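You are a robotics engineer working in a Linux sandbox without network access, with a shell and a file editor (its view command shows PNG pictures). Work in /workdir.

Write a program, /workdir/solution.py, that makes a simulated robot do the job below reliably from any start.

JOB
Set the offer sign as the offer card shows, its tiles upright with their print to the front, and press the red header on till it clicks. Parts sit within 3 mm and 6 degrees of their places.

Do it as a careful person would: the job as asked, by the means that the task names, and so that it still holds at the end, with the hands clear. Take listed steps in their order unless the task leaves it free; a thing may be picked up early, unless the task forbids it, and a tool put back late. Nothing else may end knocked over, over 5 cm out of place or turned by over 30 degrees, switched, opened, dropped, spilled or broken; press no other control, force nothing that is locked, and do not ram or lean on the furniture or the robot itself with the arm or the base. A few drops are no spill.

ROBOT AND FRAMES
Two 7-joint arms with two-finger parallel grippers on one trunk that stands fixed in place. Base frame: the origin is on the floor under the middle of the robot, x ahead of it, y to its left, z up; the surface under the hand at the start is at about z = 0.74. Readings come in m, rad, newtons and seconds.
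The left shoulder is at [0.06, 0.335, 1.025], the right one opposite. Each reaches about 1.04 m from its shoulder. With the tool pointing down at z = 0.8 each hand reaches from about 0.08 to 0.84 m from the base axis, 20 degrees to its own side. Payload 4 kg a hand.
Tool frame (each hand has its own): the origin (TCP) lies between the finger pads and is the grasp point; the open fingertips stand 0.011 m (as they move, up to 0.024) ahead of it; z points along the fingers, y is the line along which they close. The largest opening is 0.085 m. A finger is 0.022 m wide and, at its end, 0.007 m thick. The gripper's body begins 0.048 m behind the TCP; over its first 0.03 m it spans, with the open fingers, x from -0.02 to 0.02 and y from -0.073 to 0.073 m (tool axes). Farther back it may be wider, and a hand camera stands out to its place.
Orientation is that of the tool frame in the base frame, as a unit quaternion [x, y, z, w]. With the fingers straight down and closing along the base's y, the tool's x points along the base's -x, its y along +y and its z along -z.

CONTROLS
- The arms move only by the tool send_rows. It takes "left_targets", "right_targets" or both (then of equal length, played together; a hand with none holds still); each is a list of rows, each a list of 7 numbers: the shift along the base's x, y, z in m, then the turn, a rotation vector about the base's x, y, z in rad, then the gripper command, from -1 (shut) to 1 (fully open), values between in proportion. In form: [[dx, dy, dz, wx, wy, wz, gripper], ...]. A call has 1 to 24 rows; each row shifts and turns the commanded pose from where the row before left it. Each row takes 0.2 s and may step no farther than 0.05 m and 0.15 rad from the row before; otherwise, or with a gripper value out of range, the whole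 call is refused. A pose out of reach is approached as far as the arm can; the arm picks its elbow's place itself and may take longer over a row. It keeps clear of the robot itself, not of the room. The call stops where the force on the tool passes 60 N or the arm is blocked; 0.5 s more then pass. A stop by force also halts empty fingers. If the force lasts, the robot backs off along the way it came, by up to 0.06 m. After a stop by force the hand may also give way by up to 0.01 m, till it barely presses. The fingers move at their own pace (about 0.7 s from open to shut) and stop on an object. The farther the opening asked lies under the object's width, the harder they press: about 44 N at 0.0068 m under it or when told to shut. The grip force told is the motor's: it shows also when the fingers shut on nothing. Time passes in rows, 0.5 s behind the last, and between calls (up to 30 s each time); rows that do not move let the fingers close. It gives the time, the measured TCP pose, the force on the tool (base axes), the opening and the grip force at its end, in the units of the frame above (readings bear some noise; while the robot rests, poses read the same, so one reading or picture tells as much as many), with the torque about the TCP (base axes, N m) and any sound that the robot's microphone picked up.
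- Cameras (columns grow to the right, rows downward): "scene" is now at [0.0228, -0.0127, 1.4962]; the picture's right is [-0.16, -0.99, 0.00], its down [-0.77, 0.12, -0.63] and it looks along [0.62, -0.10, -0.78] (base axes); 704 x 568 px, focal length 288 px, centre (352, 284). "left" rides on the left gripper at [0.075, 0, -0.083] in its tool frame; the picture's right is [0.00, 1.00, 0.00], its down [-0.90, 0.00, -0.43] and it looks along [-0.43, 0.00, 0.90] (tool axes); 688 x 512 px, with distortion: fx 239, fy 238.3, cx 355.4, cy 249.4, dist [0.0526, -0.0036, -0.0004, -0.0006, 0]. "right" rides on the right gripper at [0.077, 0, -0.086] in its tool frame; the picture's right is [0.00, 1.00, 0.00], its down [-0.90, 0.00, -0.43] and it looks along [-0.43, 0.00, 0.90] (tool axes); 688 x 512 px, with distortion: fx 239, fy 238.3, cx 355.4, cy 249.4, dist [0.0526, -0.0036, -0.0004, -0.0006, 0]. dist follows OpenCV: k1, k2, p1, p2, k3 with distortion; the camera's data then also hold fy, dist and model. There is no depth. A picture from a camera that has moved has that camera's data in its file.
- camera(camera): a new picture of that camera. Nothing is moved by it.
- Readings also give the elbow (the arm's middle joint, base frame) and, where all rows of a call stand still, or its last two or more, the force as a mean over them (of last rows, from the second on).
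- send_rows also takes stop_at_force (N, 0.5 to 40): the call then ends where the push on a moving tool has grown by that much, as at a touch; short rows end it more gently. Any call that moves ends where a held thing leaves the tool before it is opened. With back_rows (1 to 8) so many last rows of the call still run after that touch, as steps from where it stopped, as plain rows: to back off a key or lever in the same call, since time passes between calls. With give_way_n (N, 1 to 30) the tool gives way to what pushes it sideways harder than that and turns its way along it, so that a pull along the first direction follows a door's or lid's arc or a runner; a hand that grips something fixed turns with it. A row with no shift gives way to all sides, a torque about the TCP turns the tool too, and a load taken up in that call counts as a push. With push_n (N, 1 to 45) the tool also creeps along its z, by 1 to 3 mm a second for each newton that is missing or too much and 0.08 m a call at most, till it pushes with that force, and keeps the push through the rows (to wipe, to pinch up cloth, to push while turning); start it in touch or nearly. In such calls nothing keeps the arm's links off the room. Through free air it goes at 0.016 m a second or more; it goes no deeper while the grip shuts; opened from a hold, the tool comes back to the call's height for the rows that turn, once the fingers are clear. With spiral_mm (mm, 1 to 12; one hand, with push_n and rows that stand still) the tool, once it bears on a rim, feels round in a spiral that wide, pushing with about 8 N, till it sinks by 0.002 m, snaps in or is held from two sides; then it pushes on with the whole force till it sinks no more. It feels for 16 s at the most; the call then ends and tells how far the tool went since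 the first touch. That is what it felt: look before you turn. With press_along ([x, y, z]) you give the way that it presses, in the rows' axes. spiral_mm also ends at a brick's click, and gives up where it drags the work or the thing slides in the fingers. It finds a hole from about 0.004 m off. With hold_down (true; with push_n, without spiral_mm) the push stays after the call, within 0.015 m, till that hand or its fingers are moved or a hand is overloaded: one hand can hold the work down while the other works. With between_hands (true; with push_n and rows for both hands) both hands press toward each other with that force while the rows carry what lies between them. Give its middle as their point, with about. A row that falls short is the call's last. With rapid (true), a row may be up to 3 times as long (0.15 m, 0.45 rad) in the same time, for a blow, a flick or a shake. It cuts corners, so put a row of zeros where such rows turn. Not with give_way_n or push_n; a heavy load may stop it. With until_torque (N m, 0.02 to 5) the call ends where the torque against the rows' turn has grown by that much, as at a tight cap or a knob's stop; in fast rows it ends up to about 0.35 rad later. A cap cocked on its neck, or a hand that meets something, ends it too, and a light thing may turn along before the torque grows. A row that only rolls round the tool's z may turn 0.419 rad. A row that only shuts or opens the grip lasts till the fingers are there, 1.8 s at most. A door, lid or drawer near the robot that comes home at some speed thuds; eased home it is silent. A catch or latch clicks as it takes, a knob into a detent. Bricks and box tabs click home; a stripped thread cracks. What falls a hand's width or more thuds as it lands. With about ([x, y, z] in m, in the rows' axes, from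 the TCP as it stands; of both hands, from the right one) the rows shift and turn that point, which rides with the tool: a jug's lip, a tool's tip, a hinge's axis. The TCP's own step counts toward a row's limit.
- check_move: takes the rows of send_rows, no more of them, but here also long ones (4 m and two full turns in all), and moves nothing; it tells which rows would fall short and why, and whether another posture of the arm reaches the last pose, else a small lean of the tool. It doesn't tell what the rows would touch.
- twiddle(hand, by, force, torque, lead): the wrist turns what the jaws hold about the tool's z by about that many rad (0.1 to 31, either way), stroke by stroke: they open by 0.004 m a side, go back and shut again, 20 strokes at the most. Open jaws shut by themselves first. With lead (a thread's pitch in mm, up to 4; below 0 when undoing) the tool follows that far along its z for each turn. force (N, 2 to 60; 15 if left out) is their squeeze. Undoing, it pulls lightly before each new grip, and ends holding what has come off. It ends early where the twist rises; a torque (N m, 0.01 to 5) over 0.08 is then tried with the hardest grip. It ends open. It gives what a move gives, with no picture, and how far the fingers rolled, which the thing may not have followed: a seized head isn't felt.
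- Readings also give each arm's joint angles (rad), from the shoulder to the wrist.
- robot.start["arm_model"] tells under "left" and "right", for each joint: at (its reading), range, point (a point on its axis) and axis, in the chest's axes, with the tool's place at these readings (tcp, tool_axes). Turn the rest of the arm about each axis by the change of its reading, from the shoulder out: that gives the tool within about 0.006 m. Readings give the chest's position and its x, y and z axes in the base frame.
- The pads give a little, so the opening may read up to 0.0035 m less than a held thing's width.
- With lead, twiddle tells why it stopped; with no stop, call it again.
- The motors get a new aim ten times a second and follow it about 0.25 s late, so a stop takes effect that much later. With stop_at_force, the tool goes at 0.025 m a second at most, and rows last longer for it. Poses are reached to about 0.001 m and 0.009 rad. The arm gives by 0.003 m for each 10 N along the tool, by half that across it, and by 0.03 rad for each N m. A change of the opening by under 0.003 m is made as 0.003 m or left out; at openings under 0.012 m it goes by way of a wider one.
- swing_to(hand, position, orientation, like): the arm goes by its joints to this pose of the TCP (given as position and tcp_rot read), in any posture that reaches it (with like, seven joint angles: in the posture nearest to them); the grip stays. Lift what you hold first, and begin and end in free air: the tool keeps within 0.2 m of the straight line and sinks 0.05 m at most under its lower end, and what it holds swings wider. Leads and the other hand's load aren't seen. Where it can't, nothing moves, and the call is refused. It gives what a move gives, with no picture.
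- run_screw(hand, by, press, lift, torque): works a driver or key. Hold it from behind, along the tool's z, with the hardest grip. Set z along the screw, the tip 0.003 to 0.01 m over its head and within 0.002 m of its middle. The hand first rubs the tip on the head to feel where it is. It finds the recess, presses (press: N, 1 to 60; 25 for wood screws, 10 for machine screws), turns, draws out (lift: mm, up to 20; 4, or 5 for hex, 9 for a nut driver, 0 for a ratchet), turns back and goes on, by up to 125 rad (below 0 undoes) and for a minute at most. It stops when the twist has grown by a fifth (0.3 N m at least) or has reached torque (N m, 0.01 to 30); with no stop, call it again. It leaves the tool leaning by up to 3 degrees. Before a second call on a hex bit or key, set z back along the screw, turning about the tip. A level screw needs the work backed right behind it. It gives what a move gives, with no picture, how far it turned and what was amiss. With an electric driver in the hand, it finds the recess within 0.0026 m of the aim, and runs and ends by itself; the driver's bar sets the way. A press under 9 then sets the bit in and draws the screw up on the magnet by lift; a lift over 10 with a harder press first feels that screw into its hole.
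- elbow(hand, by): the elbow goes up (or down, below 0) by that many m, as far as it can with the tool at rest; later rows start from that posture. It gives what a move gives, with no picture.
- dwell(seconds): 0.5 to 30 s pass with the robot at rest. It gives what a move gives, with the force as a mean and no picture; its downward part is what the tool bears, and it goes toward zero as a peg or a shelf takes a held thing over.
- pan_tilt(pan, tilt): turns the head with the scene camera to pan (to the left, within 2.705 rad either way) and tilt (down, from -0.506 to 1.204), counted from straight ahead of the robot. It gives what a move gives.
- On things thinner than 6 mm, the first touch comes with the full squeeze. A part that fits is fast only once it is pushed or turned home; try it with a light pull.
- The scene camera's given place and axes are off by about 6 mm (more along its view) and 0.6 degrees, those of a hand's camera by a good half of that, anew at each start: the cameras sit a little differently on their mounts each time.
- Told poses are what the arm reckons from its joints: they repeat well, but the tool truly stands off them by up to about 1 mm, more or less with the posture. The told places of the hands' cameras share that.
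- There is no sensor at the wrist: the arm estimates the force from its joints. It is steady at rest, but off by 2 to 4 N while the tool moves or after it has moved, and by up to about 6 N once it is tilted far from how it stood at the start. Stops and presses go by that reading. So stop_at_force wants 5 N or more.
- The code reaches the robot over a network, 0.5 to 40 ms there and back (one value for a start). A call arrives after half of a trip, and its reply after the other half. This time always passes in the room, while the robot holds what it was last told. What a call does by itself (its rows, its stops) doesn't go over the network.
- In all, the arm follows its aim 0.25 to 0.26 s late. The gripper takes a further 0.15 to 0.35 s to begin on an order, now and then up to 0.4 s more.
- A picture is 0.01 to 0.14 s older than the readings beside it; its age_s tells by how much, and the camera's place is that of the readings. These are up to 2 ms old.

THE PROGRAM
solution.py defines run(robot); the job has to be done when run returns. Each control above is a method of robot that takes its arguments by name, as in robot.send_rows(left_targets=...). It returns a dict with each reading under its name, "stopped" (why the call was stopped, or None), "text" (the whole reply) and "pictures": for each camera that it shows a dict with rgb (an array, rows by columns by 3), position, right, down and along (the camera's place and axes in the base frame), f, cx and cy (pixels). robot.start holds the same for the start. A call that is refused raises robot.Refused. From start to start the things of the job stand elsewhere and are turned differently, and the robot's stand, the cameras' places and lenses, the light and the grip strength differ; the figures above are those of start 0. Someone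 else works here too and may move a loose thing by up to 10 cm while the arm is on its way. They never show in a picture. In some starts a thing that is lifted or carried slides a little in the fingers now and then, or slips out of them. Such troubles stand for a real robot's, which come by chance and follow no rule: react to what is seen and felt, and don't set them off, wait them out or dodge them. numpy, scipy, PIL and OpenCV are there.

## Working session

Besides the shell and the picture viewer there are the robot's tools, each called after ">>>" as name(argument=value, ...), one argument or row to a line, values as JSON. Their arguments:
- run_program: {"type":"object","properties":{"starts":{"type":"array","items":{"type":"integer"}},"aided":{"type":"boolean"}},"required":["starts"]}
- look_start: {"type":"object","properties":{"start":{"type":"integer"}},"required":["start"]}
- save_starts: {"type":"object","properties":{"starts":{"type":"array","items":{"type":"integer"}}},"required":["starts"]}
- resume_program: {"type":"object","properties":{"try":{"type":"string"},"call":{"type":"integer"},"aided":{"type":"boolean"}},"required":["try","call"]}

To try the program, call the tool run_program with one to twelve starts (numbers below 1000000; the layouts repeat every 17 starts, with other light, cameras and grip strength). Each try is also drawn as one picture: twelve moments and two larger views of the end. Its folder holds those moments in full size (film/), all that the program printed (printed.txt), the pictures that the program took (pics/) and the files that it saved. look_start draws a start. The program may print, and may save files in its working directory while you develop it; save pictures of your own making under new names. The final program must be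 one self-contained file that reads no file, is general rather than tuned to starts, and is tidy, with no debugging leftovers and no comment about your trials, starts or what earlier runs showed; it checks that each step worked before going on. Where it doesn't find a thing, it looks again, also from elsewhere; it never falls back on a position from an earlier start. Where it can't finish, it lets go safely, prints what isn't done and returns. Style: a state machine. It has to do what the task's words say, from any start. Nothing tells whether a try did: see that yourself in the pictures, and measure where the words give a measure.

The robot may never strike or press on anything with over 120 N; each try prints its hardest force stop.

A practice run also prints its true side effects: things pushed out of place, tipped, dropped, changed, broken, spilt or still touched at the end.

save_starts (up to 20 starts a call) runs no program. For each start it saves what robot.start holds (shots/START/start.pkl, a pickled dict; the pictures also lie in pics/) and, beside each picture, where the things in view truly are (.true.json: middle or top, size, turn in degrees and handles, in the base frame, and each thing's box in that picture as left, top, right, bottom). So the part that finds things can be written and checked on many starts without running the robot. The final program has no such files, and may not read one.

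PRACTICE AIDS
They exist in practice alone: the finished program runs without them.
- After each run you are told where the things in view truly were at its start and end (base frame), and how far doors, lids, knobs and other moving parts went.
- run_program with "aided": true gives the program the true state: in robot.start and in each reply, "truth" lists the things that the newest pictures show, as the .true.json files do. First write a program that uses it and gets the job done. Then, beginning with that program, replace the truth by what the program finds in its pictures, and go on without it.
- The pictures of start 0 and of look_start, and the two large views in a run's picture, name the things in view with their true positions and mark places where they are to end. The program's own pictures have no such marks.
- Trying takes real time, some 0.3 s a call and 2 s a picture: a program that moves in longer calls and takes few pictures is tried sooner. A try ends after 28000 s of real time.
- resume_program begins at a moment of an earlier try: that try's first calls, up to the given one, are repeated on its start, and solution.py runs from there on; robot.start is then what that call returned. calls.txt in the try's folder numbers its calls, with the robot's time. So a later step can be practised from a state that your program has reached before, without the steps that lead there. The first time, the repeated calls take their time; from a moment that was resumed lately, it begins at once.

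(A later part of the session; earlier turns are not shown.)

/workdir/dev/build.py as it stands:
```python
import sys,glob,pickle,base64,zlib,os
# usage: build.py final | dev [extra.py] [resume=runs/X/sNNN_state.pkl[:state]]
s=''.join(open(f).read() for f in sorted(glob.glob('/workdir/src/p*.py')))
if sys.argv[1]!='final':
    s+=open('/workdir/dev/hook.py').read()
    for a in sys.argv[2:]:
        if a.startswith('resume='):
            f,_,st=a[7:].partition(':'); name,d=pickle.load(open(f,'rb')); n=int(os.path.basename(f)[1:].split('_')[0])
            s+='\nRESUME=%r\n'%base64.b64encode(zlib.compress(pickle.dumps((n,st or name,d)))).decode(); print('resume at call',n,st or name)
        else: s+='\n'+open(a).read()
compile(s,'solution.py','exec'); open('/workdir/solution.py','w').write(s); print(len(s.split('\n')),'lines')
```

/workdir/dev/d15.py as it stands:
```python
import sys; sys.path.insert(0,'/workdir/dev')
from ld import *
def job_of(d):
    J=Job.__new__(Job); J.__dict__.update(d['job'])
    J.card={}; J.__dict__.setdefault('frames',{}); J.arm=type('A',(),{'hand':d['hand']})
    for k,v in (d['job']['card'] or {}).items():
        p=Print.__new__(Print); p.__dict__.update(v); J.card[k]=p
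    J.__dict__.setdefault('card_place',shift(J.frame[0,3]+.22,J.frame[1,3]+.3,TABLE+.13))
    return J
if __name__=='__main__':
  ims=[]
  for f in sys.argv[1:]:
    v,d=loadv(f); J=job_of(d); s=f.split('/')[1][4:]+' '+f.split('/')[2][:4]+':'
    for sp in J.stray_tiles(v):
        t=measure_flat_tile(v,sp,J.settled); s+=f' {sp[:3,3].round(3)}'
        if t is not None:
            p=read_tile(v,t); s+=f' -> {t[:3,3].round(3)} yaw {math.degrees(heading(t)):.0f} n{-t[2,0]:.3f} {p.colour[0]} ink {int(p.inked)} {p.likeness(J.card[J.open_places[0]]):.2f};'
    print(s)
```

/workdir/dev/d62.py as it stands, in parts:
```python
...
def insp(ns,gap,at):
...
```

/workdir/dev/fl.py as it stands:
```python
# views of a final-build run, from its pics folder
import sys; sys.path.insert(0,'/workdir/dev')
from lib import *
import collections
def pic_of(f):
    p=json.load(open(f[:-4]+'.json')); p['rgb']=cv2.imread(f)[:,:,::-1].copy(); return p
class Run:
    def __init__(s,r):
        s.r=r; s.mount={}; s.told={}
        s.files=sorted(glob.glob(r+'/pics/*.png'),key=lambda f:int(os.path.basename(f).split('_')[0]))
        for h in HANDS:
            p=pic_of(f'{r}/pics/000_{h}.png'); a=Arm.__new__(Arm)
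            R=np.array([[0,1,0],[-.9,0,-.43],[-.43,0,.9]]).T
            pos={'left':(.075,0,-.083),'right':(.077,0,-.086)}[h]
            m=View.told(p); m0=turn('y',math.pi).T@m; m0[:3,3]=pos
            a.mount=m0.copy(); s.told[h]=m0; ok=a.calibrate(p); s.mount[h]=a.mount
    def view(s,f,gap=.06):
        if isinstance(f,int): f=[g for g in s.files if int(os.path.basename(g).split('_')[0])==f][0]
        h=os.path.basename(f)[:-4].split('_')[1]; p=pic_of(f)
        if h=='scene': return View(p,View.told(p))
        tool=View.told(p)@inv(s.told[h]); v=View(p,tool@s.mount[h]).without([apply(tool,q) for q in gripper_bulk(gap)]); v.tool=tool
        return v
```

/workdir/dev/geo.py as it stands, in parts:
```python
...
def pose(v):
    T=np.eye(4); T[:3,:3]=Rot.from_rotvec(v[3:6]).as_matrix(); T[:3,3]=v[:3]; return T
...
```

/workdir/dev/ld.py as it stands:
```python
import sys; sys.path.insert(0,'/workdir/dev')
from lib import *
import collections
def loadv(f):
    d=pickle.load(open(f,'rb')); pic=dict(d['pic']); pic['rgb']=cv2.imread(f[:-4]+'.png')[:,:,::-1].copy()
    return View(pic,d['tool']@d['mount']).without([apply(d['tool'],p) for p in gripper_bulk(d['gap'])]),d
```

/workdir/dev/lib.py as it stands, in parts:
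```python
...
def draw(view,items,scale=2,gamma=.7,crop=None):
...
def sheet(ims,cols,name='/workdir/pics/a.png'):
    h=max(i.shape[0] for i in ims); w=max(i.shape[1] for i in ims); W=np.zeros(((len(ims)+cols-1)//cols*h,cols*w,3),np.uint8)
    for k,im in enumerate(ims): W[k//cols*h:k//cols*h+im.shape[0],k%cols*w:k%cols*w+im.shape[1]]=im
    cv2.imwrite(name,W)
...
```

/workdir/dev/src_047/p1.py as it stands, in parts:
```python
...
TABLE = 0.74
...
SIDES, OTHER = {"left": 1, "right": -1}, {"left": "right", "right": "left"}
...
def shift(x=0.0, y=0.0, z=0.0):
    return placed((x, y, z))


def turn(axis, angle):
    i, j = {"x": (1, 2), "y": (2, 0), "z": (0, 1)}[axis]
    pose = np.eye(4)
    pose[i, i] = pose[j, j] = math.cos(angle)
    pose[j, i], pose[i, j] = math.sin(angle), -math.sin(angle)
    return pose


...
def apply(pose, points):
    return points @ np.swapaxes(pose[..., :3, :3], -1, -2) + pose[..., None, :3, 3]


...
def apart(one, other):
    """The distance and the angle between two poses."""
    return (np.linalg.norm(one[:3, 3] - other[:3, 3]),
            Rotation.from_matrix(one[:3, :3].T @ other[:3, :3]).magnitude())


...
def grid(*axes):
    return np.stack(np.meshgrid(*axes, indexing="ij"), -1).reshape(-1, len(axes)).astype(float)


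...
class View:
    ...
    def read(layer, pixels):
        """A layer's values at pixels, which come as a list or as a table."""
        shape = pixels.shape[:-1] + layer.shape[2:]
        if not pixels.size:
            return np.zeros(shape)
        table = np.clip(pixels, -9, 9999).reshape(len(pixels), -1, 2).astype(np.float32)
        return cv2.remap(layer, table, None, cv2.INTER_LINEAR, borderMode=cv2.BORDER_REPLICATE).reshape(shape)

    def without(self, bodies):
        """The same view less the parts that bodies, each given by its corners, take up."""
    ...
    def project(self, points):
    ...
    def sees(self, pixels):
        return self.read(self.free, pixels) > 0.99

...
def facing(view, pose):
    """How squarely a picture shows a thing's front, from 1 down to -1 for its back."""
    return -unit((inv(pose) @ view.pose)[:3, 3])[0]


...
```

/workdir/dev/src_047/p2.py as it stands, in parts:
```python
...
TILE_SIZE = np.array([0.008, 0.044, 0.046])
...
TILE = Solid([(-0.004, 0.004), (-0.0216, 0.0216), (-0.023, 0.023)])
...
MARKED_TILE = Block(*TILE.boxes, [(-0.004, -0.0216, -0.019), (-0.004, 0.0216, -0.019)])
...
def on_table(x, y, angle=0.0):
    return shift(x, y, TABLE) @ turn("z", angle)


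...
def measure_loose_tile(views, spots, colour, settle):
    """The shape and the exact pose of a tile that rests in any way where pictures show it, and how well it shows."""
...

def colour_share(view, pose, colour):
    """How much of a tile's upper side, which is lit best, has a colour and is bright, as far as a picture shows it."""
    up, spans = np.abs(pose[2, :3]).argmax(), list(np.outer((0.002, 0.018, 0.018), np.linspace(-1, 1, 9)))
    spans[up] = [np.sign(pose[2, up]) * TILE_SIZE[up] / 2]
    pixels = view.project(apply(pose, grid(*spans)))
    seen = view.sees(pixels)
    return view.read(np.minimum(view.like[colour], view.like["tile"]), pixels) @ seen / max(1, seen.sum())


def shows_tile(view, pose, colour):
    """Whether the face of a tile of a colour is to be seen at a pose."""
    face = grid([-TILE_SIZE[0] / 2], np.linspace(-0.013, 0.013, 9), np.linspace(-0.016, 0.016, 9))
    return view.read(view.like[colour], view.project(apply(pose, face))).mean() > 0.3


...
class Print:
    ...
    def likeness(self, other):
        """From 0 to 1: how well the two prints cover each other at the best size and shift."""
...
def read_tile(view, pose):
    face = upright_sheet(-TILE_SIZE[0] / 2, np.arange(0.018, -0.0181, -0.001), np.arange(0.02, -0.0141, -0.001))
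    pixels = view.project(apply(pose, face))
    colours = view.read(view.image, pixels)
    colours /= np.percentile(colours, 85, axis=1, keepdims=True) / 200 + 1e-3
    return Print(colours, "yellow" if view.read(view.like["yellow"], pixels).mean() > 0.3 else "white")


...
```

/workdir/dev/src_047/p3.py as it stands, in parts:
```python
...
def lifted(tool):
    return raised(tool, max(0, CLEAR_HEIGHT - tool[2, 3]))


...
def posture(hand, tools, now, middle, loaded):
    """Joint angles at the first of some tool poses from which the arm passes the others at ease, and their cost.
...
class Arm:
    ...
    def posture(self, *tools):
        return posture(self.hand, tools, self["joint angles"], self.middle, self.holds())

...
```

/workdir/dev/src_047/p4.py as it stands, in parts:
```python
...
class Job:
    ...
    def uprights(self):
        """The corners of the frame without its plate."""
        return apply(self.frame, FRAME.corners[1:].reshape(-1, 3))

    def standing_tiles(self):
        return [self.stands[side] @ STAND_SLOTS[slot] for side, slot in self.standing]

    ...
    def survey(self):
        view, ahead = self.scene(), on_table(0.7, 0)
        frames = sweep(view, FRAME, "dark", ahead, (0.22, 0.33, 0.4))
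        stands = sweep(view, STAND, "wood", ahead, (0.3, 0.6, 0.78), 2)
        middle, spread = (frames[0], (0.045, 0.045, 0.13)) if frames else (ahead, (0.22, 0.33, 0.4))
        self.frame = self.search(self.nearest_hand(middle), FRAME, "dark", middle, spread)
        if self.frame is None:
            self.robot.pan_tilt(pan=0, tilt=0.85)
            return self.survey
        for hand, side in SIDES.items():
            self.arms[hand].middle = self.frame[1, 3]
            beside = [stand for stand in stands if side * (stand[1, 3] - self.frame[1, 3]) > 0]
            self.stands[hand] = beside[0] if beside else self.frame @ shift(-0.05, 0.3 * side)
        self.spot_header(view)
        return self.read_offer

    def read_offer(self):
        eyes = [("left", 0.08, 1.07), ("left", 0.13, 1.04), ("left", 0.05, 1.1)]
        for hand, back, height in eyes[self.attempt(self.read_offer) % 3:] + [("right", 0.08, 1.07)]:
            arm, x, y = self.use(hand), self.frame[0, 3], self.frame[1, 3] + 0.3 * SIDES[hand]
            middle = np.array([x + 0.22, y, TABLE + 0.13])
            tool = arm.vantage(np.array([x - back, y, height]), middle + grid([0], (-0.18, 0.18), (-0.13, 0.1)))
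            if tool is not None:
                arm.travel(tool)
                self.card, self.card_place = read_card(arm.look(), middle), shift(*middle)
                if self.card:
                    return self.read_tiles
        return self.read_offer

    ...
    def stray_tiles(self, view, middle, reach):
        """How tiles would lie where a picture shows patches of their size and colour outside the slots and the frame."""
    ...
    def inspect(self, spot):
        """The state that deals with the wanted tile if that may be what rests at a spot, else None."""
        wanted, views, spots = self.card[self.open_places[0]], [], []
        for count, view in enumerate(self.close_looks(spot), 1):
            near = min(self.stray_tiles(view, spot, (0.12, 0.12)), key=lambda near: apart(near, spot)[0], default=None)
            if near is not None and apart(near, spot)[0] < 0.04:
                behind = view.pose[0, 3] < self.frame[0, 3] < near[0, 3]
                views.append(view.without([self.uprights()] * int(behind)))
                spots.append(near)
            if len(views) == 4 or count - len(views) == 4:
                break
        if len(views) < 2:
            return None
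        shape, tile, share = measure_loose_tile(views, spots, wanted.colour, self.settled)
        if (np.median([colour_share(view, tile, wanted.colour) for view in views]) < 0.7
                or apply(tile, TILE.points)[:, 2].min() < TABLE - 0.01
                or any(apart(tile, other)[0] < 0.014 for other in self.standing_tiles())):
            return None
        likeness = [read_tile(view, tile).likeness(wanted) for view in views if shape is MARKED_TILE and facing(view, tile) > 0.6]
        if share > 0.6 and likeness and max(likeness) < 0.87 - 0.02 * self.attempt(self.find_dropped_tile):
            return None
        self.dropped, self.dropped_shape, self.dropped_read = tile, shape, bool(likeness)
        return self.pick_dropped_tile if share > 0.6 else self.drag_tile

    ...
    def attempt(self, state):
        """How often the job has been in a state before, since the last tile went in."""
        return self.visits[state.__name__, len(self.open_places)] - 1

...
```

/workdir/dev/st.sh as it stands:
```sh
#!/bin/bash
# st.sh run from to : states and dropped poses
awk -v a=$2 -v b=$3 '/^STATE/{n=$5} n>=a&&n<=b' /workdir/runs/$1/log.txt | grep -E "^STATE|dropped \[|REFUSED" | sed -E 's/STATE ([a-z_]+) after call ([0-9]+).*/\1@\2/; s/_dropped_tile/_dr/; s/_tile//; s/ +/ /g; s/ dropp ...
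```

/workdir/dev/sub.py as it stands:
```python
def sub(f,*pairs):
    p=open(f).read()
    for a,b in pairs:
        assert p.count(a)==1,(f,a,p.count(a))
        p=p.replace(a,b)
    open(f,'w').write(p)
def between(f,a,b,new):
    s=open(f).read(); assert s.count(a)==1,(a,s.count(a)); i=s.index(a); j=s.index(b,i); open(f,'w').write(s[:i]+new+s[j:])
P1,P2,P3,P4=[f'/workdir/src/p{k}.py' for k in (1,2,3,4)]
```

```bash
cd /workdir && nproc && cat > dev/d63.py <<'E'
import os; os.environ['OMP_NUM_THREADS']='1'; os.environ['OPENBLAS_NUM_THREADS']='1'
import sys; sys.path.insert(0,'/workdir/dev')
from d15 import *
import multiprocessing as mp
cv2.setNumThreads(1)
PAT=((0.1,0.1),(0.1,-0.1),(0,0),(0.16,0),(0,0.16),(0,-0.16))
def groups(r):
    fs=sorted(glob.glob(r+'/v*_find_dropped_tile_*.pkl'),key=lambda f:int(os.path.basename(f)[1:].split('_')[0]))
    ds=[pickle.load(open(f,'rb')) for f in fs]; eyes=[(d['tool']@d['mount'])[:3,3] for d in ds]; i=0; out=[]
    while i<len(fs):
        best=(0,None)
        if abs(eyes[i][2]-1.07)<.004:
            s=SIDES[ds[i]['hand']]
            for k in range(3):
                sp=eyes[i][:2]+(PAT[k][0],-PAT[k][1]*s); n=1
                for b,a in PAT[k+1:]:
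                    if i+n<len(fs) and np.abs(eyes[i+n]-(sp[0]-b,sp[1]+a*s,1.07)).max()<.004: n+=1
                if n>best[0]: best=(n,sp)
        if best[0]>=3: out.append((fs[i:i+best[0]],best[1])); i+=best[0]
        else: i+=1
    return out
def work(g):
    fs,sp=g; vs=[loadv(f) for f in fs]; J=job_of(vs[0][1]); wanted=J.card[J.open_places[0]]
    J.__dict__.setdefault('header',None)
    spot=on_table(*sp)@shift(z=.004); views=[];spots=[];used=[]
    for (v,d),f in zip(vs,fs):
        near=min(J.stray_tiles(v,spot,(.12,.12)),key=lambda near:apart(near,spot)[0],default=None)
        if near is not None and apart(near,spot)[0]<.04:
            views.append(v.without([J.uprights()]*int(v.pose[0,3]<J.frame[0,3]<near[0,3]))); spots.append(near); used.append(f)
    if len(views)<2: return None
    shape,tile,share=measure_loose_tile(views,spots,wanted.colour,J.settled)
    geo=not(apply(tile,TILE.points)[:,2].min()<TABLE-.01 or any(apart(tile,o)[0]<.014 for o in J.standing_tiles()))
    return dict(fs=used,marked=shape is MARKED_TILE,tile=tile,share=share,geo=geo,colour=wanted.colour,col=[colour_share(v,tile,wanted.colour) for v in views],
        like=[read_tile(v,tile).likeness(wanted) for v in views if shape is MARKED_TILE and facing(v,tile)>.6])
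def safe(g):
    try: return work(g)
    except Exception as e: return str(e)[:60]
if __name__=='__main__':
    gs=[g for r in sorted(glob.glob('runs/0[2-4]*_start*')) for g in groups(r)]; print(len(gs),flush=True)
    with mp.Pool(os.cpu_count()) as p: res=p.map(safe,gs,1)
    print(collections.Counter(r if not isinstance(r,dict) else 'ok' for r in res))
    pickle.dump([r for r in res if isinstance(r,dict)],open('dev/insp.pkl','wb'))
E
time timeout 3000 python3 dev/d63.py
```

```text
2
612
Counter({'ok': 309, None: 303})
real	4m47.974s
user	9m5.811s
sys	0m14.380s
```

```bash
cd /workdir && cat > dev/d64.py <<'E'
import sys; sys.path.insert(0,'/workdir/dev')
from d15 import *
rs=[r for r in pickle.load(open('dev/insp.pkl','rb')) if r['geo']]
print(len(rs),'pass geometry;',sum(np.median(r['col'])>=.7 for r in rs),'pass the old colour test')
rej=[r for r in rs if np.median(r['col'])<.7]; seen=set(); ims=[]
for r in sorted(rej,key=lambda r:(r['colour'],-max(r['col']))):
    key=(r['fs'][0].split('/')[1].split('_')[1],)+tuple((r['tile'][:2,3]/.02).round())
    if key in seen or (max(r['col'])<.45 and max(r['like'] or [0])<.8): continue
    seen.add(key); k=len(ims)
    print(k,r['fs'][0].split('/')[1],r['colour'][0],'M' if r['marked'] else 'P','sh %.2f'%r['share'],np.round(r['col'],2),'like %.2f'%max(r['like'] or [0]))
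    v,d=loadv(r['fs'][int(np.argmax(r['col']))]); im=draw(v,[(TILE,r['tile'])],2,1,(170,170)).copy(); cv2.putText(im,str(k),(3,16),0,.6,(0,255,255),2); ims.append(im)
sheet(ims,8)
E
python3 dev/d64.py
```

```text
304 pass geometry; 283 pass the old colour test
0 031_start44 w M sh 0.58 [0.52 0.62] like 0.52
1 021_start2 y M sh 1.00 [0.64 0.29 0.37] like 0.98
2 043_start57 y M sh 0.92 [0.42 0.55] like 0.94
3 043_start57 y M sh 0.91 [0.42 0.53] like 0.94
4 042_start59 y P sh 0.70 [0.41 0.48] like 0.00
```

View /workdir/pics/a.png

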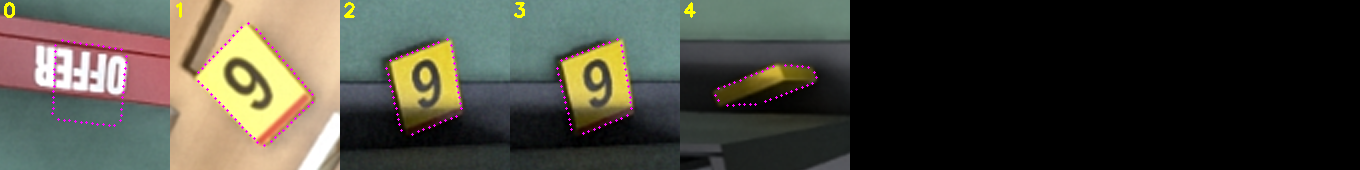

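```bash
cd /workdir && cat > dev/d65.py <<'E'
import sys; sys.path.insert(0,'/workdir/dev')
from d15 import *
rs=[r for r in pickle.load(open('dev/insp.pkl','rb')) if r['geo']]
for c in ('white','yellow'):
    a=[r for r in rs if r['colour']==c and np.median(r['col'])>=.7]
    print(c,len(a),'median pct',np.percentile([np.median(r['col']) for r in a],[0,5,25,50]).round(2),'max pct',np.percentile([max(r['col']) for r in a],[0,5,25,50]).round(2))
rej=[r for r in rs if np.median(r['col'])<.76]; seen=set(); ims=[]
for r in sorted(rej,key=lambda r:(r['colour'],-max(r['col']))):
    key=(r['fs'][0].split('/')[1].split('_')[1],)+tuple((r['tile'][:2,3]/.03).round())
    if key in seen or (max(r['like'] or [0])>.9): continue
    seen.add(key); k=len(ims)
    print(k,r['fs'][0].split('/')[1],r['colour'][0],'M' if r['marked'] else 'P','sh %.2f'%r['share'],np.round(r['col'],2),'like %.2f'%max(r['like'] or [0]))
    v,d=loadv(r['fs'][int(np.argmax(r['col']))]); im=draw(v,[(TILE,r['tile'])],2,1,(170,170)).copy(); cv2.putText(im,str(k),(3,16),0,.6,(0,255,255),2); ims.append(im)
sheet(ims,8)
E
python3 dev/d65.py
```

```text
white 180 median pct [0.77 0.8  0.84 0.93] max pct [0.78 0.87 1.   1.  ]
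yellow 103 median pct [0.77 0.84 0.9  0.97] max pct [0.83 0.88 0.95 1.  ]
0 031_start44 w M sh 0.58 [0.52 0.62] like 0.52
1 040_start118 w P sh 0.73 [0. 0.] like 0.00
2 040_start118 w P sh 0.66 [0. 0. 0.] like 0.00
3 042_start59 y P sh 0.70 [0.41 0.48] like 0.00
4 034_start46 y P sh 0.48 [0. 0. 0.] like 0.00
```

View /workdir/pics/a.png

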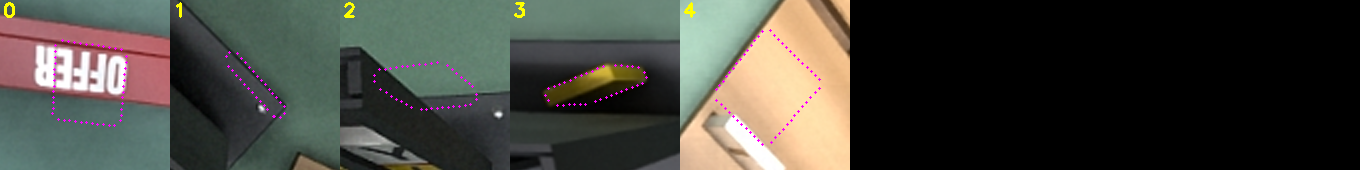

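```bash
cd /workdir && cat > dev/e61.py <<'E'
import sys; sys.path.insert(0,'/workdir/dev')
from sub import *
between(P2,'def colour_share(','def shows_tile(','''def has_colour(views, pose, colour):
    """Whether a tile's upper side, which is lit best, is bright and of a colour. Glare may hide yellow, and feign white."""
    up, spans, shares = np.abs(pose[2, :3]).argmax(), list(np.outer((0.002, 0.018, 0.018), np.linspace(-1, 1, 9))), []
    spans[up] = [np.sign(pose[2, up]) * TILE_SIZE[up] / 2]
    for view in views:
        pixels = view.project(apply(pose, grid(*spans)))
        seen = view.sees(pixels)
        shares.append(view.read(np.minimum(view.like[colour], view.like["tile"]), pixels) @ seen / max(1, seen.sum()))
    return max(shares) > 0.4 if colour == "yellow" else np.median(shares) > 0.7


''')
sub(P4,('''        if (np.median([colour_share(view, tile, wanted.colour) for view in views]) < 0.7
                or apply(tile, TILE.points)[:, 2].min() < TABLE - 0.01
                or any(apart(tile, other)[0] < 0.014 for other in self.standing_tiles())):
            return None
''','''        if (apply(tile, TILE.points)[:, 2].min() < TABLE - 0.01
                or any(apart(tile, other)[0] < 0.014 for other in self.standing_tiles())):
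            return None
'''),
('''        if share > 0.6 and likeness and max(likeness) < 0.87 - 0.02 * self.attempt(self.find_dropped_tile):
            return None
''','''        if max(likeness, default=0) < 0.9 and not has_colour(views, tile, wanted.colour):
            return None
        if share > 0.6 and likeness and max(likeness) < 0.87 - 0.02 * self.attempt(self.find_dropped_tile):
            return None
'''))
E
python3 dev/e61.py && head -230 runs/048_start213/calls.txt | sed -n 170,176p && python3 - <<'E'
import sys; sys.path.insert(0,'/workdir/dev')
from d15 import *
rs=[r for r in pickle.load(open('dev/insp.pkl','rb')) if r['geo']]
# print-based rejections of candidates that pass the colour test
for r in rs:
    if r['share']>.6 and r['like'] and max(r['like'])<.9 and np.median(r['col'])>=.7: print(r['fs'][0][5:-4],r['colour'][0],round(r['share'],2),np.round(r['like'],2),r['tile'][:3,3].round(3),(-r['tile'][2,0]).round(2))
E
python3 dev/build.py dev dev/x4.py
```

```text
170 358.6 s send_rows
171 361.1 s send_rows
172 362.2 s send_rows
173 364.1 s send_rows
174 370.0 s swing_to
175 371.3 s send_rows
176 371.3 s camera
045_start52/v556_find_dropped_tile_r w 0.84 [0.71 0.71 0.58 0.71] [ 0.522 -0.287  0.742] 1.0
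045_start52/v634_find_dropped_tile_l w 0.81 [0.8  0.81 0.   0.81] [0.428 0.021 0.744] 1.0
045_start52/v652_find_dropped_tile_l w 0.81 [0.81 0.81 0.73 0.82] [0.428 0.021 0.744] 1.0
045_start52/v669_find_dropped_tile_r w 0.84 [0.71 0.72 0.59 0.7 ] [ 0.522 -0.287  0.743] 1.0
045_start52/v716_find_dropped_tile_l w 0.88 [0.63 0.63 0.   0.63] [0.43  0.022 0.744] 1.0
045_start52/v734_find_dropped_tile_l w 0.88 [0.62 0.63 0.52 0.63] [0.431 0.022 0.744] 1.0
045_start52/v767_find_dropped_tile_r w 0.84 [0.7  0.71 0.61 0.71] [ 0.522 -0.287  0.744] 1.0
045_start52/v822_find_dropped_tile_l w 0.67 [0.88 0.87 0.54 0.89] [0.422 0.019 0.763] 0.99
1840 lines
```

>>> run_program(
  starts=[301,302,303,304,305,306],
)

```text
start 301: the program ran to its end; ended at 1420 s after 751 calls; force stops 0; side effects: none; picture: runs/049_start301/film.png
truly, at the start (base frame, m): letter n tile middle [0.59, 0.4, 0.769], turned -86.0 degrees; figure seven tile middle [0.595, 0.331, 0.769], turned -86.0 degrees; letter s tile middle [0.601, 0.261, 0.769], turned -86.0 degrees; stroke tile middle [0.675, 0.407, 0.769], turned -86.0 degrees; letter d tile middle [0.686, 0.267, 0.769], turned -86.0 degrees; letter l tile middle [0.76, 0.413, 0.769], turned -86.0 degrees; letter p tile middle [0.574, -0.169, 0.769], turned -85.0 degrees; letter y tile middle [0.58, -0.238, 0.769], turned -85.0 degrees; rupee tile middle [0.586, -0.308, 0.769], turned -85.0 degrees; letter i tile middle [0.658, -0.161, 0.769], turned -85.0 degrees; figure nine tile middle [0.665, -0.231, 0.769], turned -85.0 degrees; letter o tile middle [0.671, -0.301, 0.769], turned -85.0 degrees; red sign header middle [0.595, 0.058, 0.759], turned -94.0 degrees; tile stand middle [0.665, -0.231, 0.748],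 turned -85.0 degrees; figure one tile middle [0.749, -0.223, 0.769], turned -85.0 degrees
truly, at the end (base frame, m): letter n tile middle [0.721, 0.066, 0.831], turned -90.0 degrees; figure seven tile middle [0.72, 0.066, 0.785], turned -90.0 degrees; letter s tile middle [0.72, -0.037, 0.877], turned -90.0 degrees; stroke tile middle [0.721, -0.037, 0.785], turned -90.0 degrees; letter d tile middle [0.72, 0.118, 0.877], turned -90.0 degrees; letter l tile middle [0.72, 0.015, 0.831], turned -90.0 degrees; letter p tile middle [0.72, 0.015, 0.877], turned -91.0 degrees; letter y tile middle [0.719, -0.036, 0.831], turned -90.0 degrees; rupee tile middle [0.72, 0.118, 0.785], turned -90.0 degrees; letter i tile middle [0.72, 0.065, 0.877], turned -90.0 degrees; figure nine tile middle [0.72, 0.015, 0.785], turned -90.0 degrees; letter o tile middle [0.72, 0.117, 0.831], turned -89.0 degrees; red sign header middle [0.72, 0.04, 0.925], turned -90.0 degrees; figure six tile middle [0.681, 0.337, 0.769], turned -86.0 degrees; tile stand middle [0.665, -0.231, 0.748], turned -85.0 degrees; tile stand middle [0.68, 0.337, 0.748], turned -86.0 degrees
The sign is set and the header is on.
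t 1419.5 calls 747 elb 0.3611 cpu 42 #57 carry_tile: thud; DROP1; #58 REC; pick; shift; pick; #128 carry_tile: the held thi; #128 carry_tile: thud; #128 REC; again recover/11; pick; turn; shift; pick; #224 refused; #266 carry_tile: thud; DROP3; #267 REC; pick; turn; shift; pick; #356 refused; #380 carry_tile: thud; DROP4; #381 REC; pick; shift; pick; #516 carry_tile: thud; DROP7; #517 REC; pick; shift; pick; #604 refused; #723 refused; #740 press_header: snap

start 302: the program ran to its end; ended at 1180 s after 611 calls; force stops 0; side effects: none; picture: runs/049_start302/film.png
truly, at the start (base frame, m): letter n tile middle [0.427, 0.291, 0.769], turned -77.0 degrees; figure seven tile middle [0.443, 0.223, 0.769], turned -77.0 degrees; letter s tile middle [0.459, 0.155, 0.769], turned -77.0 degrees; stroke tile middle [0.51, 0.311, 0.769], turned -77.0 degrees; letter d tile middle [0.542, 0.175, 0.769], turned -77.0 degrees; letter l tile middle [0.592, 0.33, 0.769], turned -77.0 degrees; letter p tile middle [0.548, -0.186, 0.769], turned -107.0 degrees; letter y tile middle [0.528, -0.253, 0.769], turned -107.0 degrees; rupee tile middle [0.508, -0.32, 0.769], turned -107.0 degrees; letter i tile middle [0.629, -0.211, 0.769], turned -107.0 degrees; figure nine tile middle [0.609, -0.278, 0.769], turned -107.0 degrees; letter o tile middle [0.589, -0.345, 0.769], turned -107.0 degrees; red sign header middle [0.508, -0.032, 0.753], turned -136.0 degrees; tile stand middle [0.609, -0.278, 0.748], turned -107.0 degrees
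truly, at the end (base frame, m): letter n tile middle [0.67, 0.016, 0.831], turned -90.0 degrees; figure seven tile middle [0.67, 0.016, 0.785], turned -90.0 degrees; letter s tile middle [0.67, -0.086, 0.877], turned -90.0 degrees; stroke tile middle [0.67, -0.086, 0.785], turned -90.0 degrees; letter d tile middle [0.67, 0.067, 0.877], turned -90.0 degrees; letter l tile middle [0.67, -0.035, 0.831], turned -90.0 degrees; letter p tile middle [0.67, -0.035, 0.877], turned -90.0 degrees; letter y tile middle [0.671, -0.086, 0.831], turned -90.0 degrees; rupee tile middle [0.67, 0.067, 0.785], turned -89.0 degrees; letter i tile middle [0.67, 0.016, 0.877], turned -90.0 degrees; figure nine tile middle [0.67, -0.036, 0.785], turned -90.0 degrees; letter o tile middle [0.67, 0.067, 0.831], turned -89.0 degrees; red sign header middle [0.67, -0.01, 0.925], turned 90.0 degrees; figure six tile middle [0.526, 0.243, 0.769], turned -77.0 degrees; tile stand middle [0.526, 0.243, 0.748], turned -77.0 degrees; tile stand middle [0.609, -0.277, 0.748], turned -107.0 degrees
The sign is set and the header is on.
t 1180.2 calls 610 elb 0.3699 cpu 42 #38 carry_tile: thud; DROP0; #39 REC; pick; #79 refused; #101 carry_tile: thud; DROP1; #102 REC; pick; drag; pick; shift; pick; #360 carry_tile: thud; DROP7; #361 REC; #457 carry_tile: thud; DROP11; #458 REC; pick; shift; pick; #585 set_header: the force on; #603 press_header: snap

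start 303: the program ran to its end; ended at 4523 s after 2608 calls; force stops 0; side effects: none; picture: runs/049_start303/film.png
truly, at the start (base frame, m): letter n tile middle [0.507, 0.287, 0.769], turned -95.0 degrees; figure seven tile middle [0.5, 0.218, 0.769], turned -95.0 degrees; letter s tile middle [0.493, 0.148, 0.769], turned -95.0 degrees; stroke tile middle [0.591, 0.279, 0.769], turned -95.0 degrees; letter d tile middle [0.578, 0.14, 0.769], turned -95.0 degrees; letter l tile middle [0.676, 0.271, 0.769], turned -95.0 degrees; letter p tile middle [0.509, -0.247, 0.769], turned -86.0 degrees; letter y tile middle [0.513, -0.317, 0.769], turned -86.0 degrees; rupee tile middle [0.518, -0.387, 0.769], turned -86.0 degrees; letter i tile middle [0.594, -0.242, 0.769], turned -86.0 degrees; figure nine tile middle [0.598, -0.311, 0.769], turned -86.0 degrees; letter o tile middle [0.603, -0.381, 0.769], turned -86.0 degrees; red sign header middle [0.501, -0.036, 0.759], turned -89.0 degrees; figure six tile middle [0.585, 0.21, 0.769], turned -95.0 degrees; tile stand middle [0.585, 0.21, 0.748], turned -95.0 degrees
truly, at the end (base frame, m): letter n tile middle [0.67, -0.035, 0.831], turned -90.0 degrees; figure seven tile middle [0.67, -0.034, 0.785], turned -90.0 degrees; letter s tile middle [0.493, 0.148, 0.769], turned -95.0 degrees; stroke tile middle [0.67, -0.137, 0.785], turned -90.0 degrees; letter d tile middle [0.578, 0.14, 0.769], turned -95.0 degrees; letter l tile middle [0.67, -0.085, 0.831], turned -90.0 degrees; letter p tile middle [0.509, -0.247, 0.769], turned -86.0 degrees; letter y tile middle [0.55, -0.532, 0.762], turned 17.0 degrees; rupee tile middle [0.67, 0.018, 0.785], turned -90.0 degrees;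 letter i tile middle [0.594, -0.241, 0.769], turned -87.0 degrees; figure nine tile middle [0.67, -0.085, 0.785], turned -90.0 degrees; letter o tile middle [0.67, 0.017, 0.831], turned -90.0 degrees; red sign header middle [0.501, -0.036, 0.759], turned -89.0 degrees; figure six tile middle [0.585, 0.21, 0.769], turned -95.0 degrees; tile stand middle [0.585, 0.21, 0.748], turned -95.0 degrees; tile stand middle [0.598, -0.311, 0.748], turned -86.0 degrees
Not done: 5 of the tiles and the header couldn't be set (the step 'pick_tile' keeps failing).
t 4523.2 calls 2607 elb 0.352 cpu 90 #96 carry_tile: thud; DROP3; #97 REC; pick; #138 refused; #162 carry_tile: thud; DROP4; #163 REC; pick; shift; pick; #240 insert_tile: the force on; #244 insert_tile: the force on; #302 carry_tile: thud; DROP7; #303 REC; find_; find_; find_; find_; pick; find_; find_; find_; find_; find_

start 304: the program ran to its end; ended at 1175 s after 628 calls; force stops 0; side effects: none; picture: runs/049_start304/film.png
truly, at the start (base frame, m): letter n tile middle [0.63, 0.311, 0.769], turned -94.0 degrees; figure seven tile middle [0.625, 0.242, 0.769], turned -94.0 degrees; letter s tile middle [0.62, 0.172, 0.769], turned -94.0 degrees; stroke tile middle [0.715, 0.306, 0.769], turned -94.0 degrees; letter d tile middle [0.705, 0.166, 0.769], turned -94.0 degrees; letter l tile middle [0.8, 0.3, 0.769], turned -94.0 degrees; letter p tile middle [0.672, -0.222, 0.769], turned -104.0 degrees; letter y tile middle [0.655, -0.29, 0.769], turned -104.0 degrees; rupee tile middle [0.639, -0.358, 0.769], turned -104.0 degrees; letter i tile middle [0.755, -0.242, 0.769], turned -104.0 degrees; figure nine tile middle [0.738, -0.31, 0.769], turned -104.0 degrees; letter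 o tile middle [0.722, -0.378, 0.769], turned -104.0 degrees; red sign header middle [0.542, 0.014, 0.759], turned -99.0 degrees
truly, at the end (base frame, m): letter n tile middle [0.72, 0.015, 0.831], turned -90.0 degrees; figure seven tile middle [0.72, 0.015, 0.785], turned -90.0 degrees; letter s tile middle [0.719, -0.087, 0.877], turned -90.0 degrees; stroke tile middle [0.719, -0.087, 0.785], turned -90.0 degrees; letter d tile middle [0.72, 0.067, 0.877], turned -90.0 degrees; letter l tile middle [0.72, -0.036, 0.831], turned -90.0 degrees; letter p tile middle [0.72, -0.036, 0.877], turned -90.0 degrees; letter y tile middle [0.72, -0.086, 0.831], turned -90.0 degrees; rupee tile middle [0.72, 0.067, 0.785], turned -90.0 degrees; letter i tile middle [0.72, 0.016, 0.877], turned -90.0 degrees; figure nine tile middle [0.72, -0.036, 0.785], turned -90.0 degrees; letter o tile middle [0.72, 0.067, 0.831], turned -90.0 degrees; red sign header middle [0.72, -0.01, 0.925], turned -90.0 degrees; figure six tile middle [0.71, 0.236, 0.769], turned -94.0 degrees; red bumper middle [0.62, -0.54, 0.751], turned -90.0 degrees; tile stand middle [0.71, 0.236, 0.748], turned -94.0 degrees
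The sign is set and the header is on.
t 1174.5 calls 626 elb 0.3471 cpu 34 #62 carry_tile: thud; DROP1; #63 REC; pick; #114 insert_tile: the force on; #118 insert_tile: the force on; #156 carry_tile: thud; DROP3; #157 REC; pick; shift; pick; #233 refused; #257 carry_tile: thud; DROP4; #258 REC; pick; shift; pick; #338 refused; DROP10; #462 REC; pick; #565 REC; #570 recover: the force on; again find_header/0; again pick_header/0; again set_header/0; #619 press_header: snap

start 305: the program ran to its end; ended at 1303 s after 683 calls; force stops 0; side effects: none; picture: runs/049_start305/film.png
truly, at the start (base frame, m): letter n tile middle [0.589, 0.268, 0.769], turned -90.0 degrees; figure seven tile middle [0.589, 0.198, 0.769], turned -90.0 degrees; letter s tile middle [0.59, 0.128, 0.769], turned -90.0 degrees; stroke tile middle [0.674, 0.269, 0.769], turned -90.0 degrees; letter d tile middle [0.675, 0.129, 0.769], turned -90.0 degrees; letter l tile middle [0.759, 0.269, 0.769], turned -90.0 degrees; letter p tile middle [0.537, -0.293, 0.769], turned -72.0 degrees; letter y tile middle [0.559, -0.36, 0.769], turned -72.0 degrees; rupee tile middle [0.582, -0.426, 0.769], turned -72.0 degrees; letter i tile middle [0.618, -0.266, 0.769], turned -72.0 degrees; figure nine tile middle [0.64, -0.333, 0.769], turned -72.0 degrees; letter o tile middle [0.662, -0.399, 0.769], turned -72.0 degrees; red sign header middle [0.518, -0.061, 0.759], turned -76.0 degrees; figure six tile middle [0.674, 0.199, 0.769], turned -90.0 degrees; tile stand middle [0.674, 0.199, 0.748], turned -90.0 degrees
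truly, at the end (base frame, m): letter n tile middle [0.67, -0.034, 0.831], turned -91.0 degrees; figure seven tile middle [0.67, -0.035, 0.785], turned -90.0 degrees; letter s tile middle [0.67, -0.137, 0.877], turned -90.0 degrees; stroke tile middle [0.67, -0.137, 0.785], turned -90.0 degrees; letter d tile middle [0.67, 0.016, 0.877], turned -90.0 degrees; letter l tile middle [0.67, -0.086, 0.831], turned -90.0 degrees; letter p tile middle [0.67, -0.086, 0.877], turned -90.0 degrees; letter y tile middle [0.671, -0.137, 0.831], turned -90.0 degrees; rupee tile middle [0.67, 0.017, 0.785], turned -90.0 degrees; letter i tile middle [0.67, -0.035, 0.877], turned -90.0 degrees; figure nine tile middle [0.67, -0.086, 0.785], turned -90.0 degrees; letter o tile middle [0.67, 0.016, 0.831], turned -90.0 degrees; red sign header middle [0.67, -0.06, 0.925], turned 90.0 degrees; tile stand middle [0.64, -0.333, 0.748], turned -72.0 degrees; figure six tile middle [0.674, 0.199, 0.769], turned -90.0 degrees; red bumper middle [0.57, -0.59, 0.751], turned -90.0 degrees
The sign is set and the header is on.
t 1303.1 calls 680 elb 0.358 cpu 38 #160 carry_tile: thud; DROP6; #161 REC; pick; shift; pick; #251 refused; #275 carry_tile: thud; DROP7; #276 REC; pick; shift; pick; #350 refused; #410 carry_tile: thud; DROP10; #411 REC; pick; turn; shift; pick; #504 refused; #525 carry_tile: thud; DROP11; #526 REC; pick; turn; shift; pick; #673 press_header: snap

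start 306: the program ran to its end; ended at 1258 s after 677 calls; force stops 0; side effects: none; picture: runs/049_start306/film.png
truly, at the start (base frame, m): letter n tile middle [0.535, 0.218, 0.769], turned -65.0 degrees; figure seven tile middle [0.565, 0.155, 0.769], turned -65.0 degrees; letter s tile middle [0.595, 0.092, 0.769], turned -65.0 degrees; stroke tile middle [0.612, 0.255, 0.769], turned -65.0 degrees; letter d tile middle [0.672, 0.128, 0.769], turned -65.0 degrees; letter l tile middle [0.688, 0.291, 0.769], turned -65.0 degrees; letter p tile middle [0.557, -0.287, 0.769], turned -114.0 degrees; letter y tile middle [0.528, -0.351, 0.769], turned -114.0 degrees; rupee tile middle [0.499, -0.414, 0.769], turned -114.0 degrees; letter i tile middle [0.634, -0.322, 0.769], turned -114.0 degrees; figure nine tile middle [0.605, -0.386, 0.769], turned -114.0 degrees; letter o tile middle [0.576, -0.449, 0.769], turned -114.0 degrees; red sign header middle [0.505, -0.072, 0.759], turned -63.0 degrees; tile stand middle [0.605, -0.386, 0.748], turned -114.0 degrees
truly, at the end (base frame, m): letter n tile middle [0.67, -0.085, 0.831], turned -90.0 degrees; figure seven tile middle [0.67, -0.085, 0.785], turned -90.0 degrees; letter s tile middle [0.67, -0.187, 0.877], turned -90.0 degrees; stroke tile middle [0.67, -0.187, 0.785], turned -90.0 degrees; letter d tile middle [0.67, -0.034, 0.877], turned -90.0 degrees; letter l tile middle [0.67, -0.135, 0.831], turned -91.0 degrees; letter p tile middle [0.67, -0.135, 0.877], turned -91.0 degrees; letter y tile middle [0.669, -0.186, 0.831], turned -90.0 degrees; rupee tile middle [0.67, -0.033, 0.785], turned -90.0 degrees; letter i tile middle [0.67, -0.085, 0.877], turned -90.0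 degrees; figure nine tile middle [0.67, -0.135, 0.785], turned -90.0 degrees; letter o tile middle [0.67, -0.033, 0.831], turned -90.0 degrees; red sign header middle [0.67, -0.11, 0.925], turned -90.0 degrees; figure six tile middle [0.642, 0.192, 0.769], turned -65.0 degrees; tile stand middle [0.605, -0.386, 0.748], turned -115.0 degrees; tile stand middle [0.642, 0.192, 0.748], turned -65.0 degrees
The sign is set and the header is on.
t 1257.6 calls 676 elb 0.3339 cpu 38 #58 carry_tile: thud; DROP1; #59 REC; pick; turn; shift; pick; #143 refused; #206 carry_tile: thud; DROP4; #207 REC; pick; shift; pick; #322 carry_tile: thud; DROP6; #323 REC; pick; turn; shift; pick; #455 carry_tile: thud, thud; DROP7; #456 REC; pick; shift; pick; #642 set_header: the force on; #646 set_header: the force on; #650 set_header: the force on; #654 set_header: the force on; #669 press_header: snap
```

```bash
cd /workdir; bash dev/st.sh 049_start303 295 1500 | cut -c1-700; python3 - <<'E'
import sys; sys.path.insert(0,'/workdir/dev')
from d15 import *
fs=sorted(glob.glob('runs/049_start303/v*_find_dropped*.pkl'),key=lambda f:int(os.path.basename(f)[1:].split('_')[0]))
fs=[f for f in fs if int(os.path.basename(f)[1:].split('_')[0])>303]
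ims=[]; p=np.array([[.55,-.532,.762]]); last=None
for f in fs:
    v,d=loadv(f); px=v.project(p)
    dist=np.linalg.norm(v.pose[:3,3]-p[0])
    if not v.sees(px)[0] or dist>.5: continue
    J=job_of(d); sp=[s[:2,3].round(3) for s in J.stray_tiles(v,shift(*p[0]),(.1,.1))]
    if len(ims)<16:
        print(os.path.basename(f)[:5],v.pose[:3,3].round(2),sp)
        im=draw(v,[(TILE,shift(*p[0])@turn('z',math.radians(107)))],2,1,(240,200)).copy(); cv2.putText(im,os.path.basename(f)[:5],(3,16),0,.6,(0,255,255),2); ims.append(im)
sheet(ims,4)
E
```

```text
carry@301 recover@303 check@305 pick@307 find_dr@315 find_stand@545 pick@549 find_dr@556 find_stand@727 pick@731 find_dr@738 find_stand@941 pick@945 find_dr@952 find_stand@1168 pick@1172 find_dr@1179  
 [0.7235 0.3397 0.7552] [1. 0. 0.02] False False pick_dr@1330 find_dr@1333  
 [0.7235 0.3397 0.7552] [1. 0. 0.02] False False 
v369_ [ 0.53 -0.25  1.07] [array([ 0.551, -0.561]), array([ 0.553, -0.561])]
v420_ [ 0.41 -0.22  1.07] [array([ 0.563, -0.566]), array([ 0.562, -0.565])]
v423_ [ 0.51 -0.32  1.07] [array([ 0.553, -0.554]), array([ 0.554, -0.554])]
v427_ [ 0.35 -0.32  1.07] [array([ 0.567, -0.556]), array([ 0.566, -0.556])]
v447_ [ 0.45 -0.23  1.07] [array([ 0.56 , -0.565]), array([ 0.559, -0.564])]
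v451_ [ 0.61 -0.39  1.07] [array([ 0.544, -0.547]), array([ 0.543, -0.547])]
v458_ [ 0.58 -0.33  1.07] [array([ 0.548, -0.553]), array([ 0.547, -0.553])]
v468_ [ 0.52 -0.23  1.07] [array([ 0.552, -0.564]), array([ 0.554, -0.564])]
v512_ [ 0.71 -0.32  1.07] [array([ 0.535, -0.555]), array([ 0.534, -0.555])]
v599_ [ 0.41 -0.21  1.07] [array([ 0.563, -0.566]), array([ 0.563, -0.565])]
v602_ [ 0.51 -0.31  1.07] [array([ 0.554, -0.555]), array([ 0.553, -0.555])]
v606_ [ 0.35 -0.31  1.07] [array([ 0.567, -0.556]), array([ 0.566, -0.557])]
v609_ [ 0.45 -0.34  1.07] [array([ 0.559, -0.552]), array([ 0.559, -0.552])]
v616_ [ 0.55 -0.24  1.07] [array([ 0.55 , -0.562]), array([ 0.551, -0.562])]
v620_ [ 0.39 -0.24  1.07] []
v623_ [ 0.55 -0.4   1.07] [array([ 0.549, -0.545]), array([ 0.549, -0.545])]
```

View /workdir/pics/a.png

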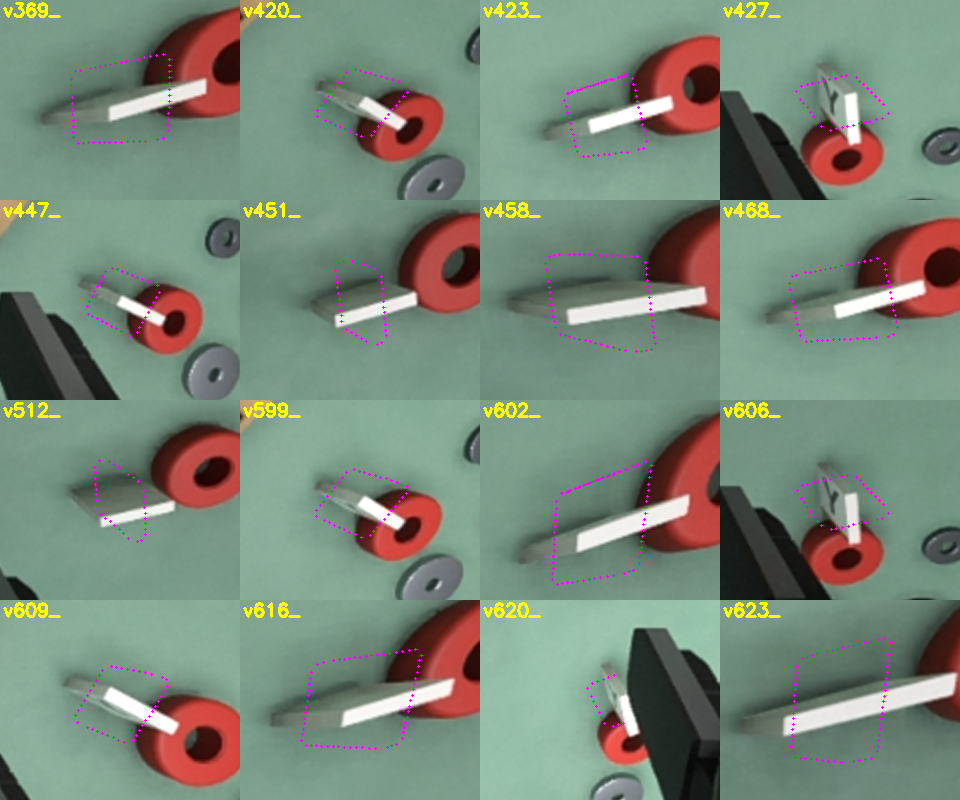

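```bash
cd /workdir && python3 - <<'E'
import sys; sys.path.insert(0,'/workdir/dev')
from fl import *
ims=[]
for r,fy in (('048_start213',-.11),('048_start216',.04)):
    R=Run('runs/'+r); v=R.view([f for f in R.files if 'scene' in f][1]); im=v.picture['rgb'][:,:,::-1].copy()
    for dy in (.5,.6,.7,-.5,-.6,-.7):
        px=v.project(grid(np.linspace(.3,1,15),[fy+dy],[TABLE]))
        for p in px: cv2.circle(im,tuple(p.round().astype(int)),1,(255,0,255),-1)
        cv2.putText(im,str(dy),tuple(px[0].round().astype(int)+(-10,14)),0,.4,(0,255,255),1)
    ims.append(im[120:480])
sheet(ims,2)
rows=collections.defaultdict(list)
for f in glob.glob('runs/04[2-69]_start*/v*.pkl'):
    st=os.path.basename(f)[:-6].split('_',1)[1]
    if st not in('read_offer','read_tiles','find_dropped_tile','find_header'): continue
    d=pickle.load(open(f,'rb')); a=d['job']['arms'][d['hand']]
    c=posture(d['hand'],[lifted(d['tool']),d['tool']],np.zeros(7),a['middle'],False)[1]
    rows[st,d['hand']].append((c,d['tool'][1,3]-a['middle']))
for k,v in sorted(rows.items()):
    v=np.array(v); print(k,len(v),np.percentile(v[:,0],[50,90,97,100]).round(1),'y',v[:,1].min().round(2),v[:,1].max().round(2),'n>12',(v[:,0]>12).sum())
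E
```

```text
('find_dropped_tile', 'left') 897 [ 0.3  0.5  0.7 16.7] y -0.08 0.51 n>12 6
('find_dropped_tile', 'right') 1176 [0.3 0.4 0.5 3.1] y -0.55 0.09 n>12 0
('find_header', 'left') 6 [0.4 0.5 0.5 0.5] y -0.03 0.03 n>12 0
('find_header', 'right') 20 [0.4 0.6 0.6 0.6] y -0.05 0.06 n>12 0
('read_offer', 'left') 20 [0.4 0.5 0.6 0.6] y 0.29 0.3 n>12 0
('read_tiles', 'left') 40 [0.5 2.4 2.7 2.9] y 0.22 0.33 n>12 0
('read_tiles', 'right') 40 [0.5 1.3 1.9 2.9] y -0.35 -0.23 n>12 0
```

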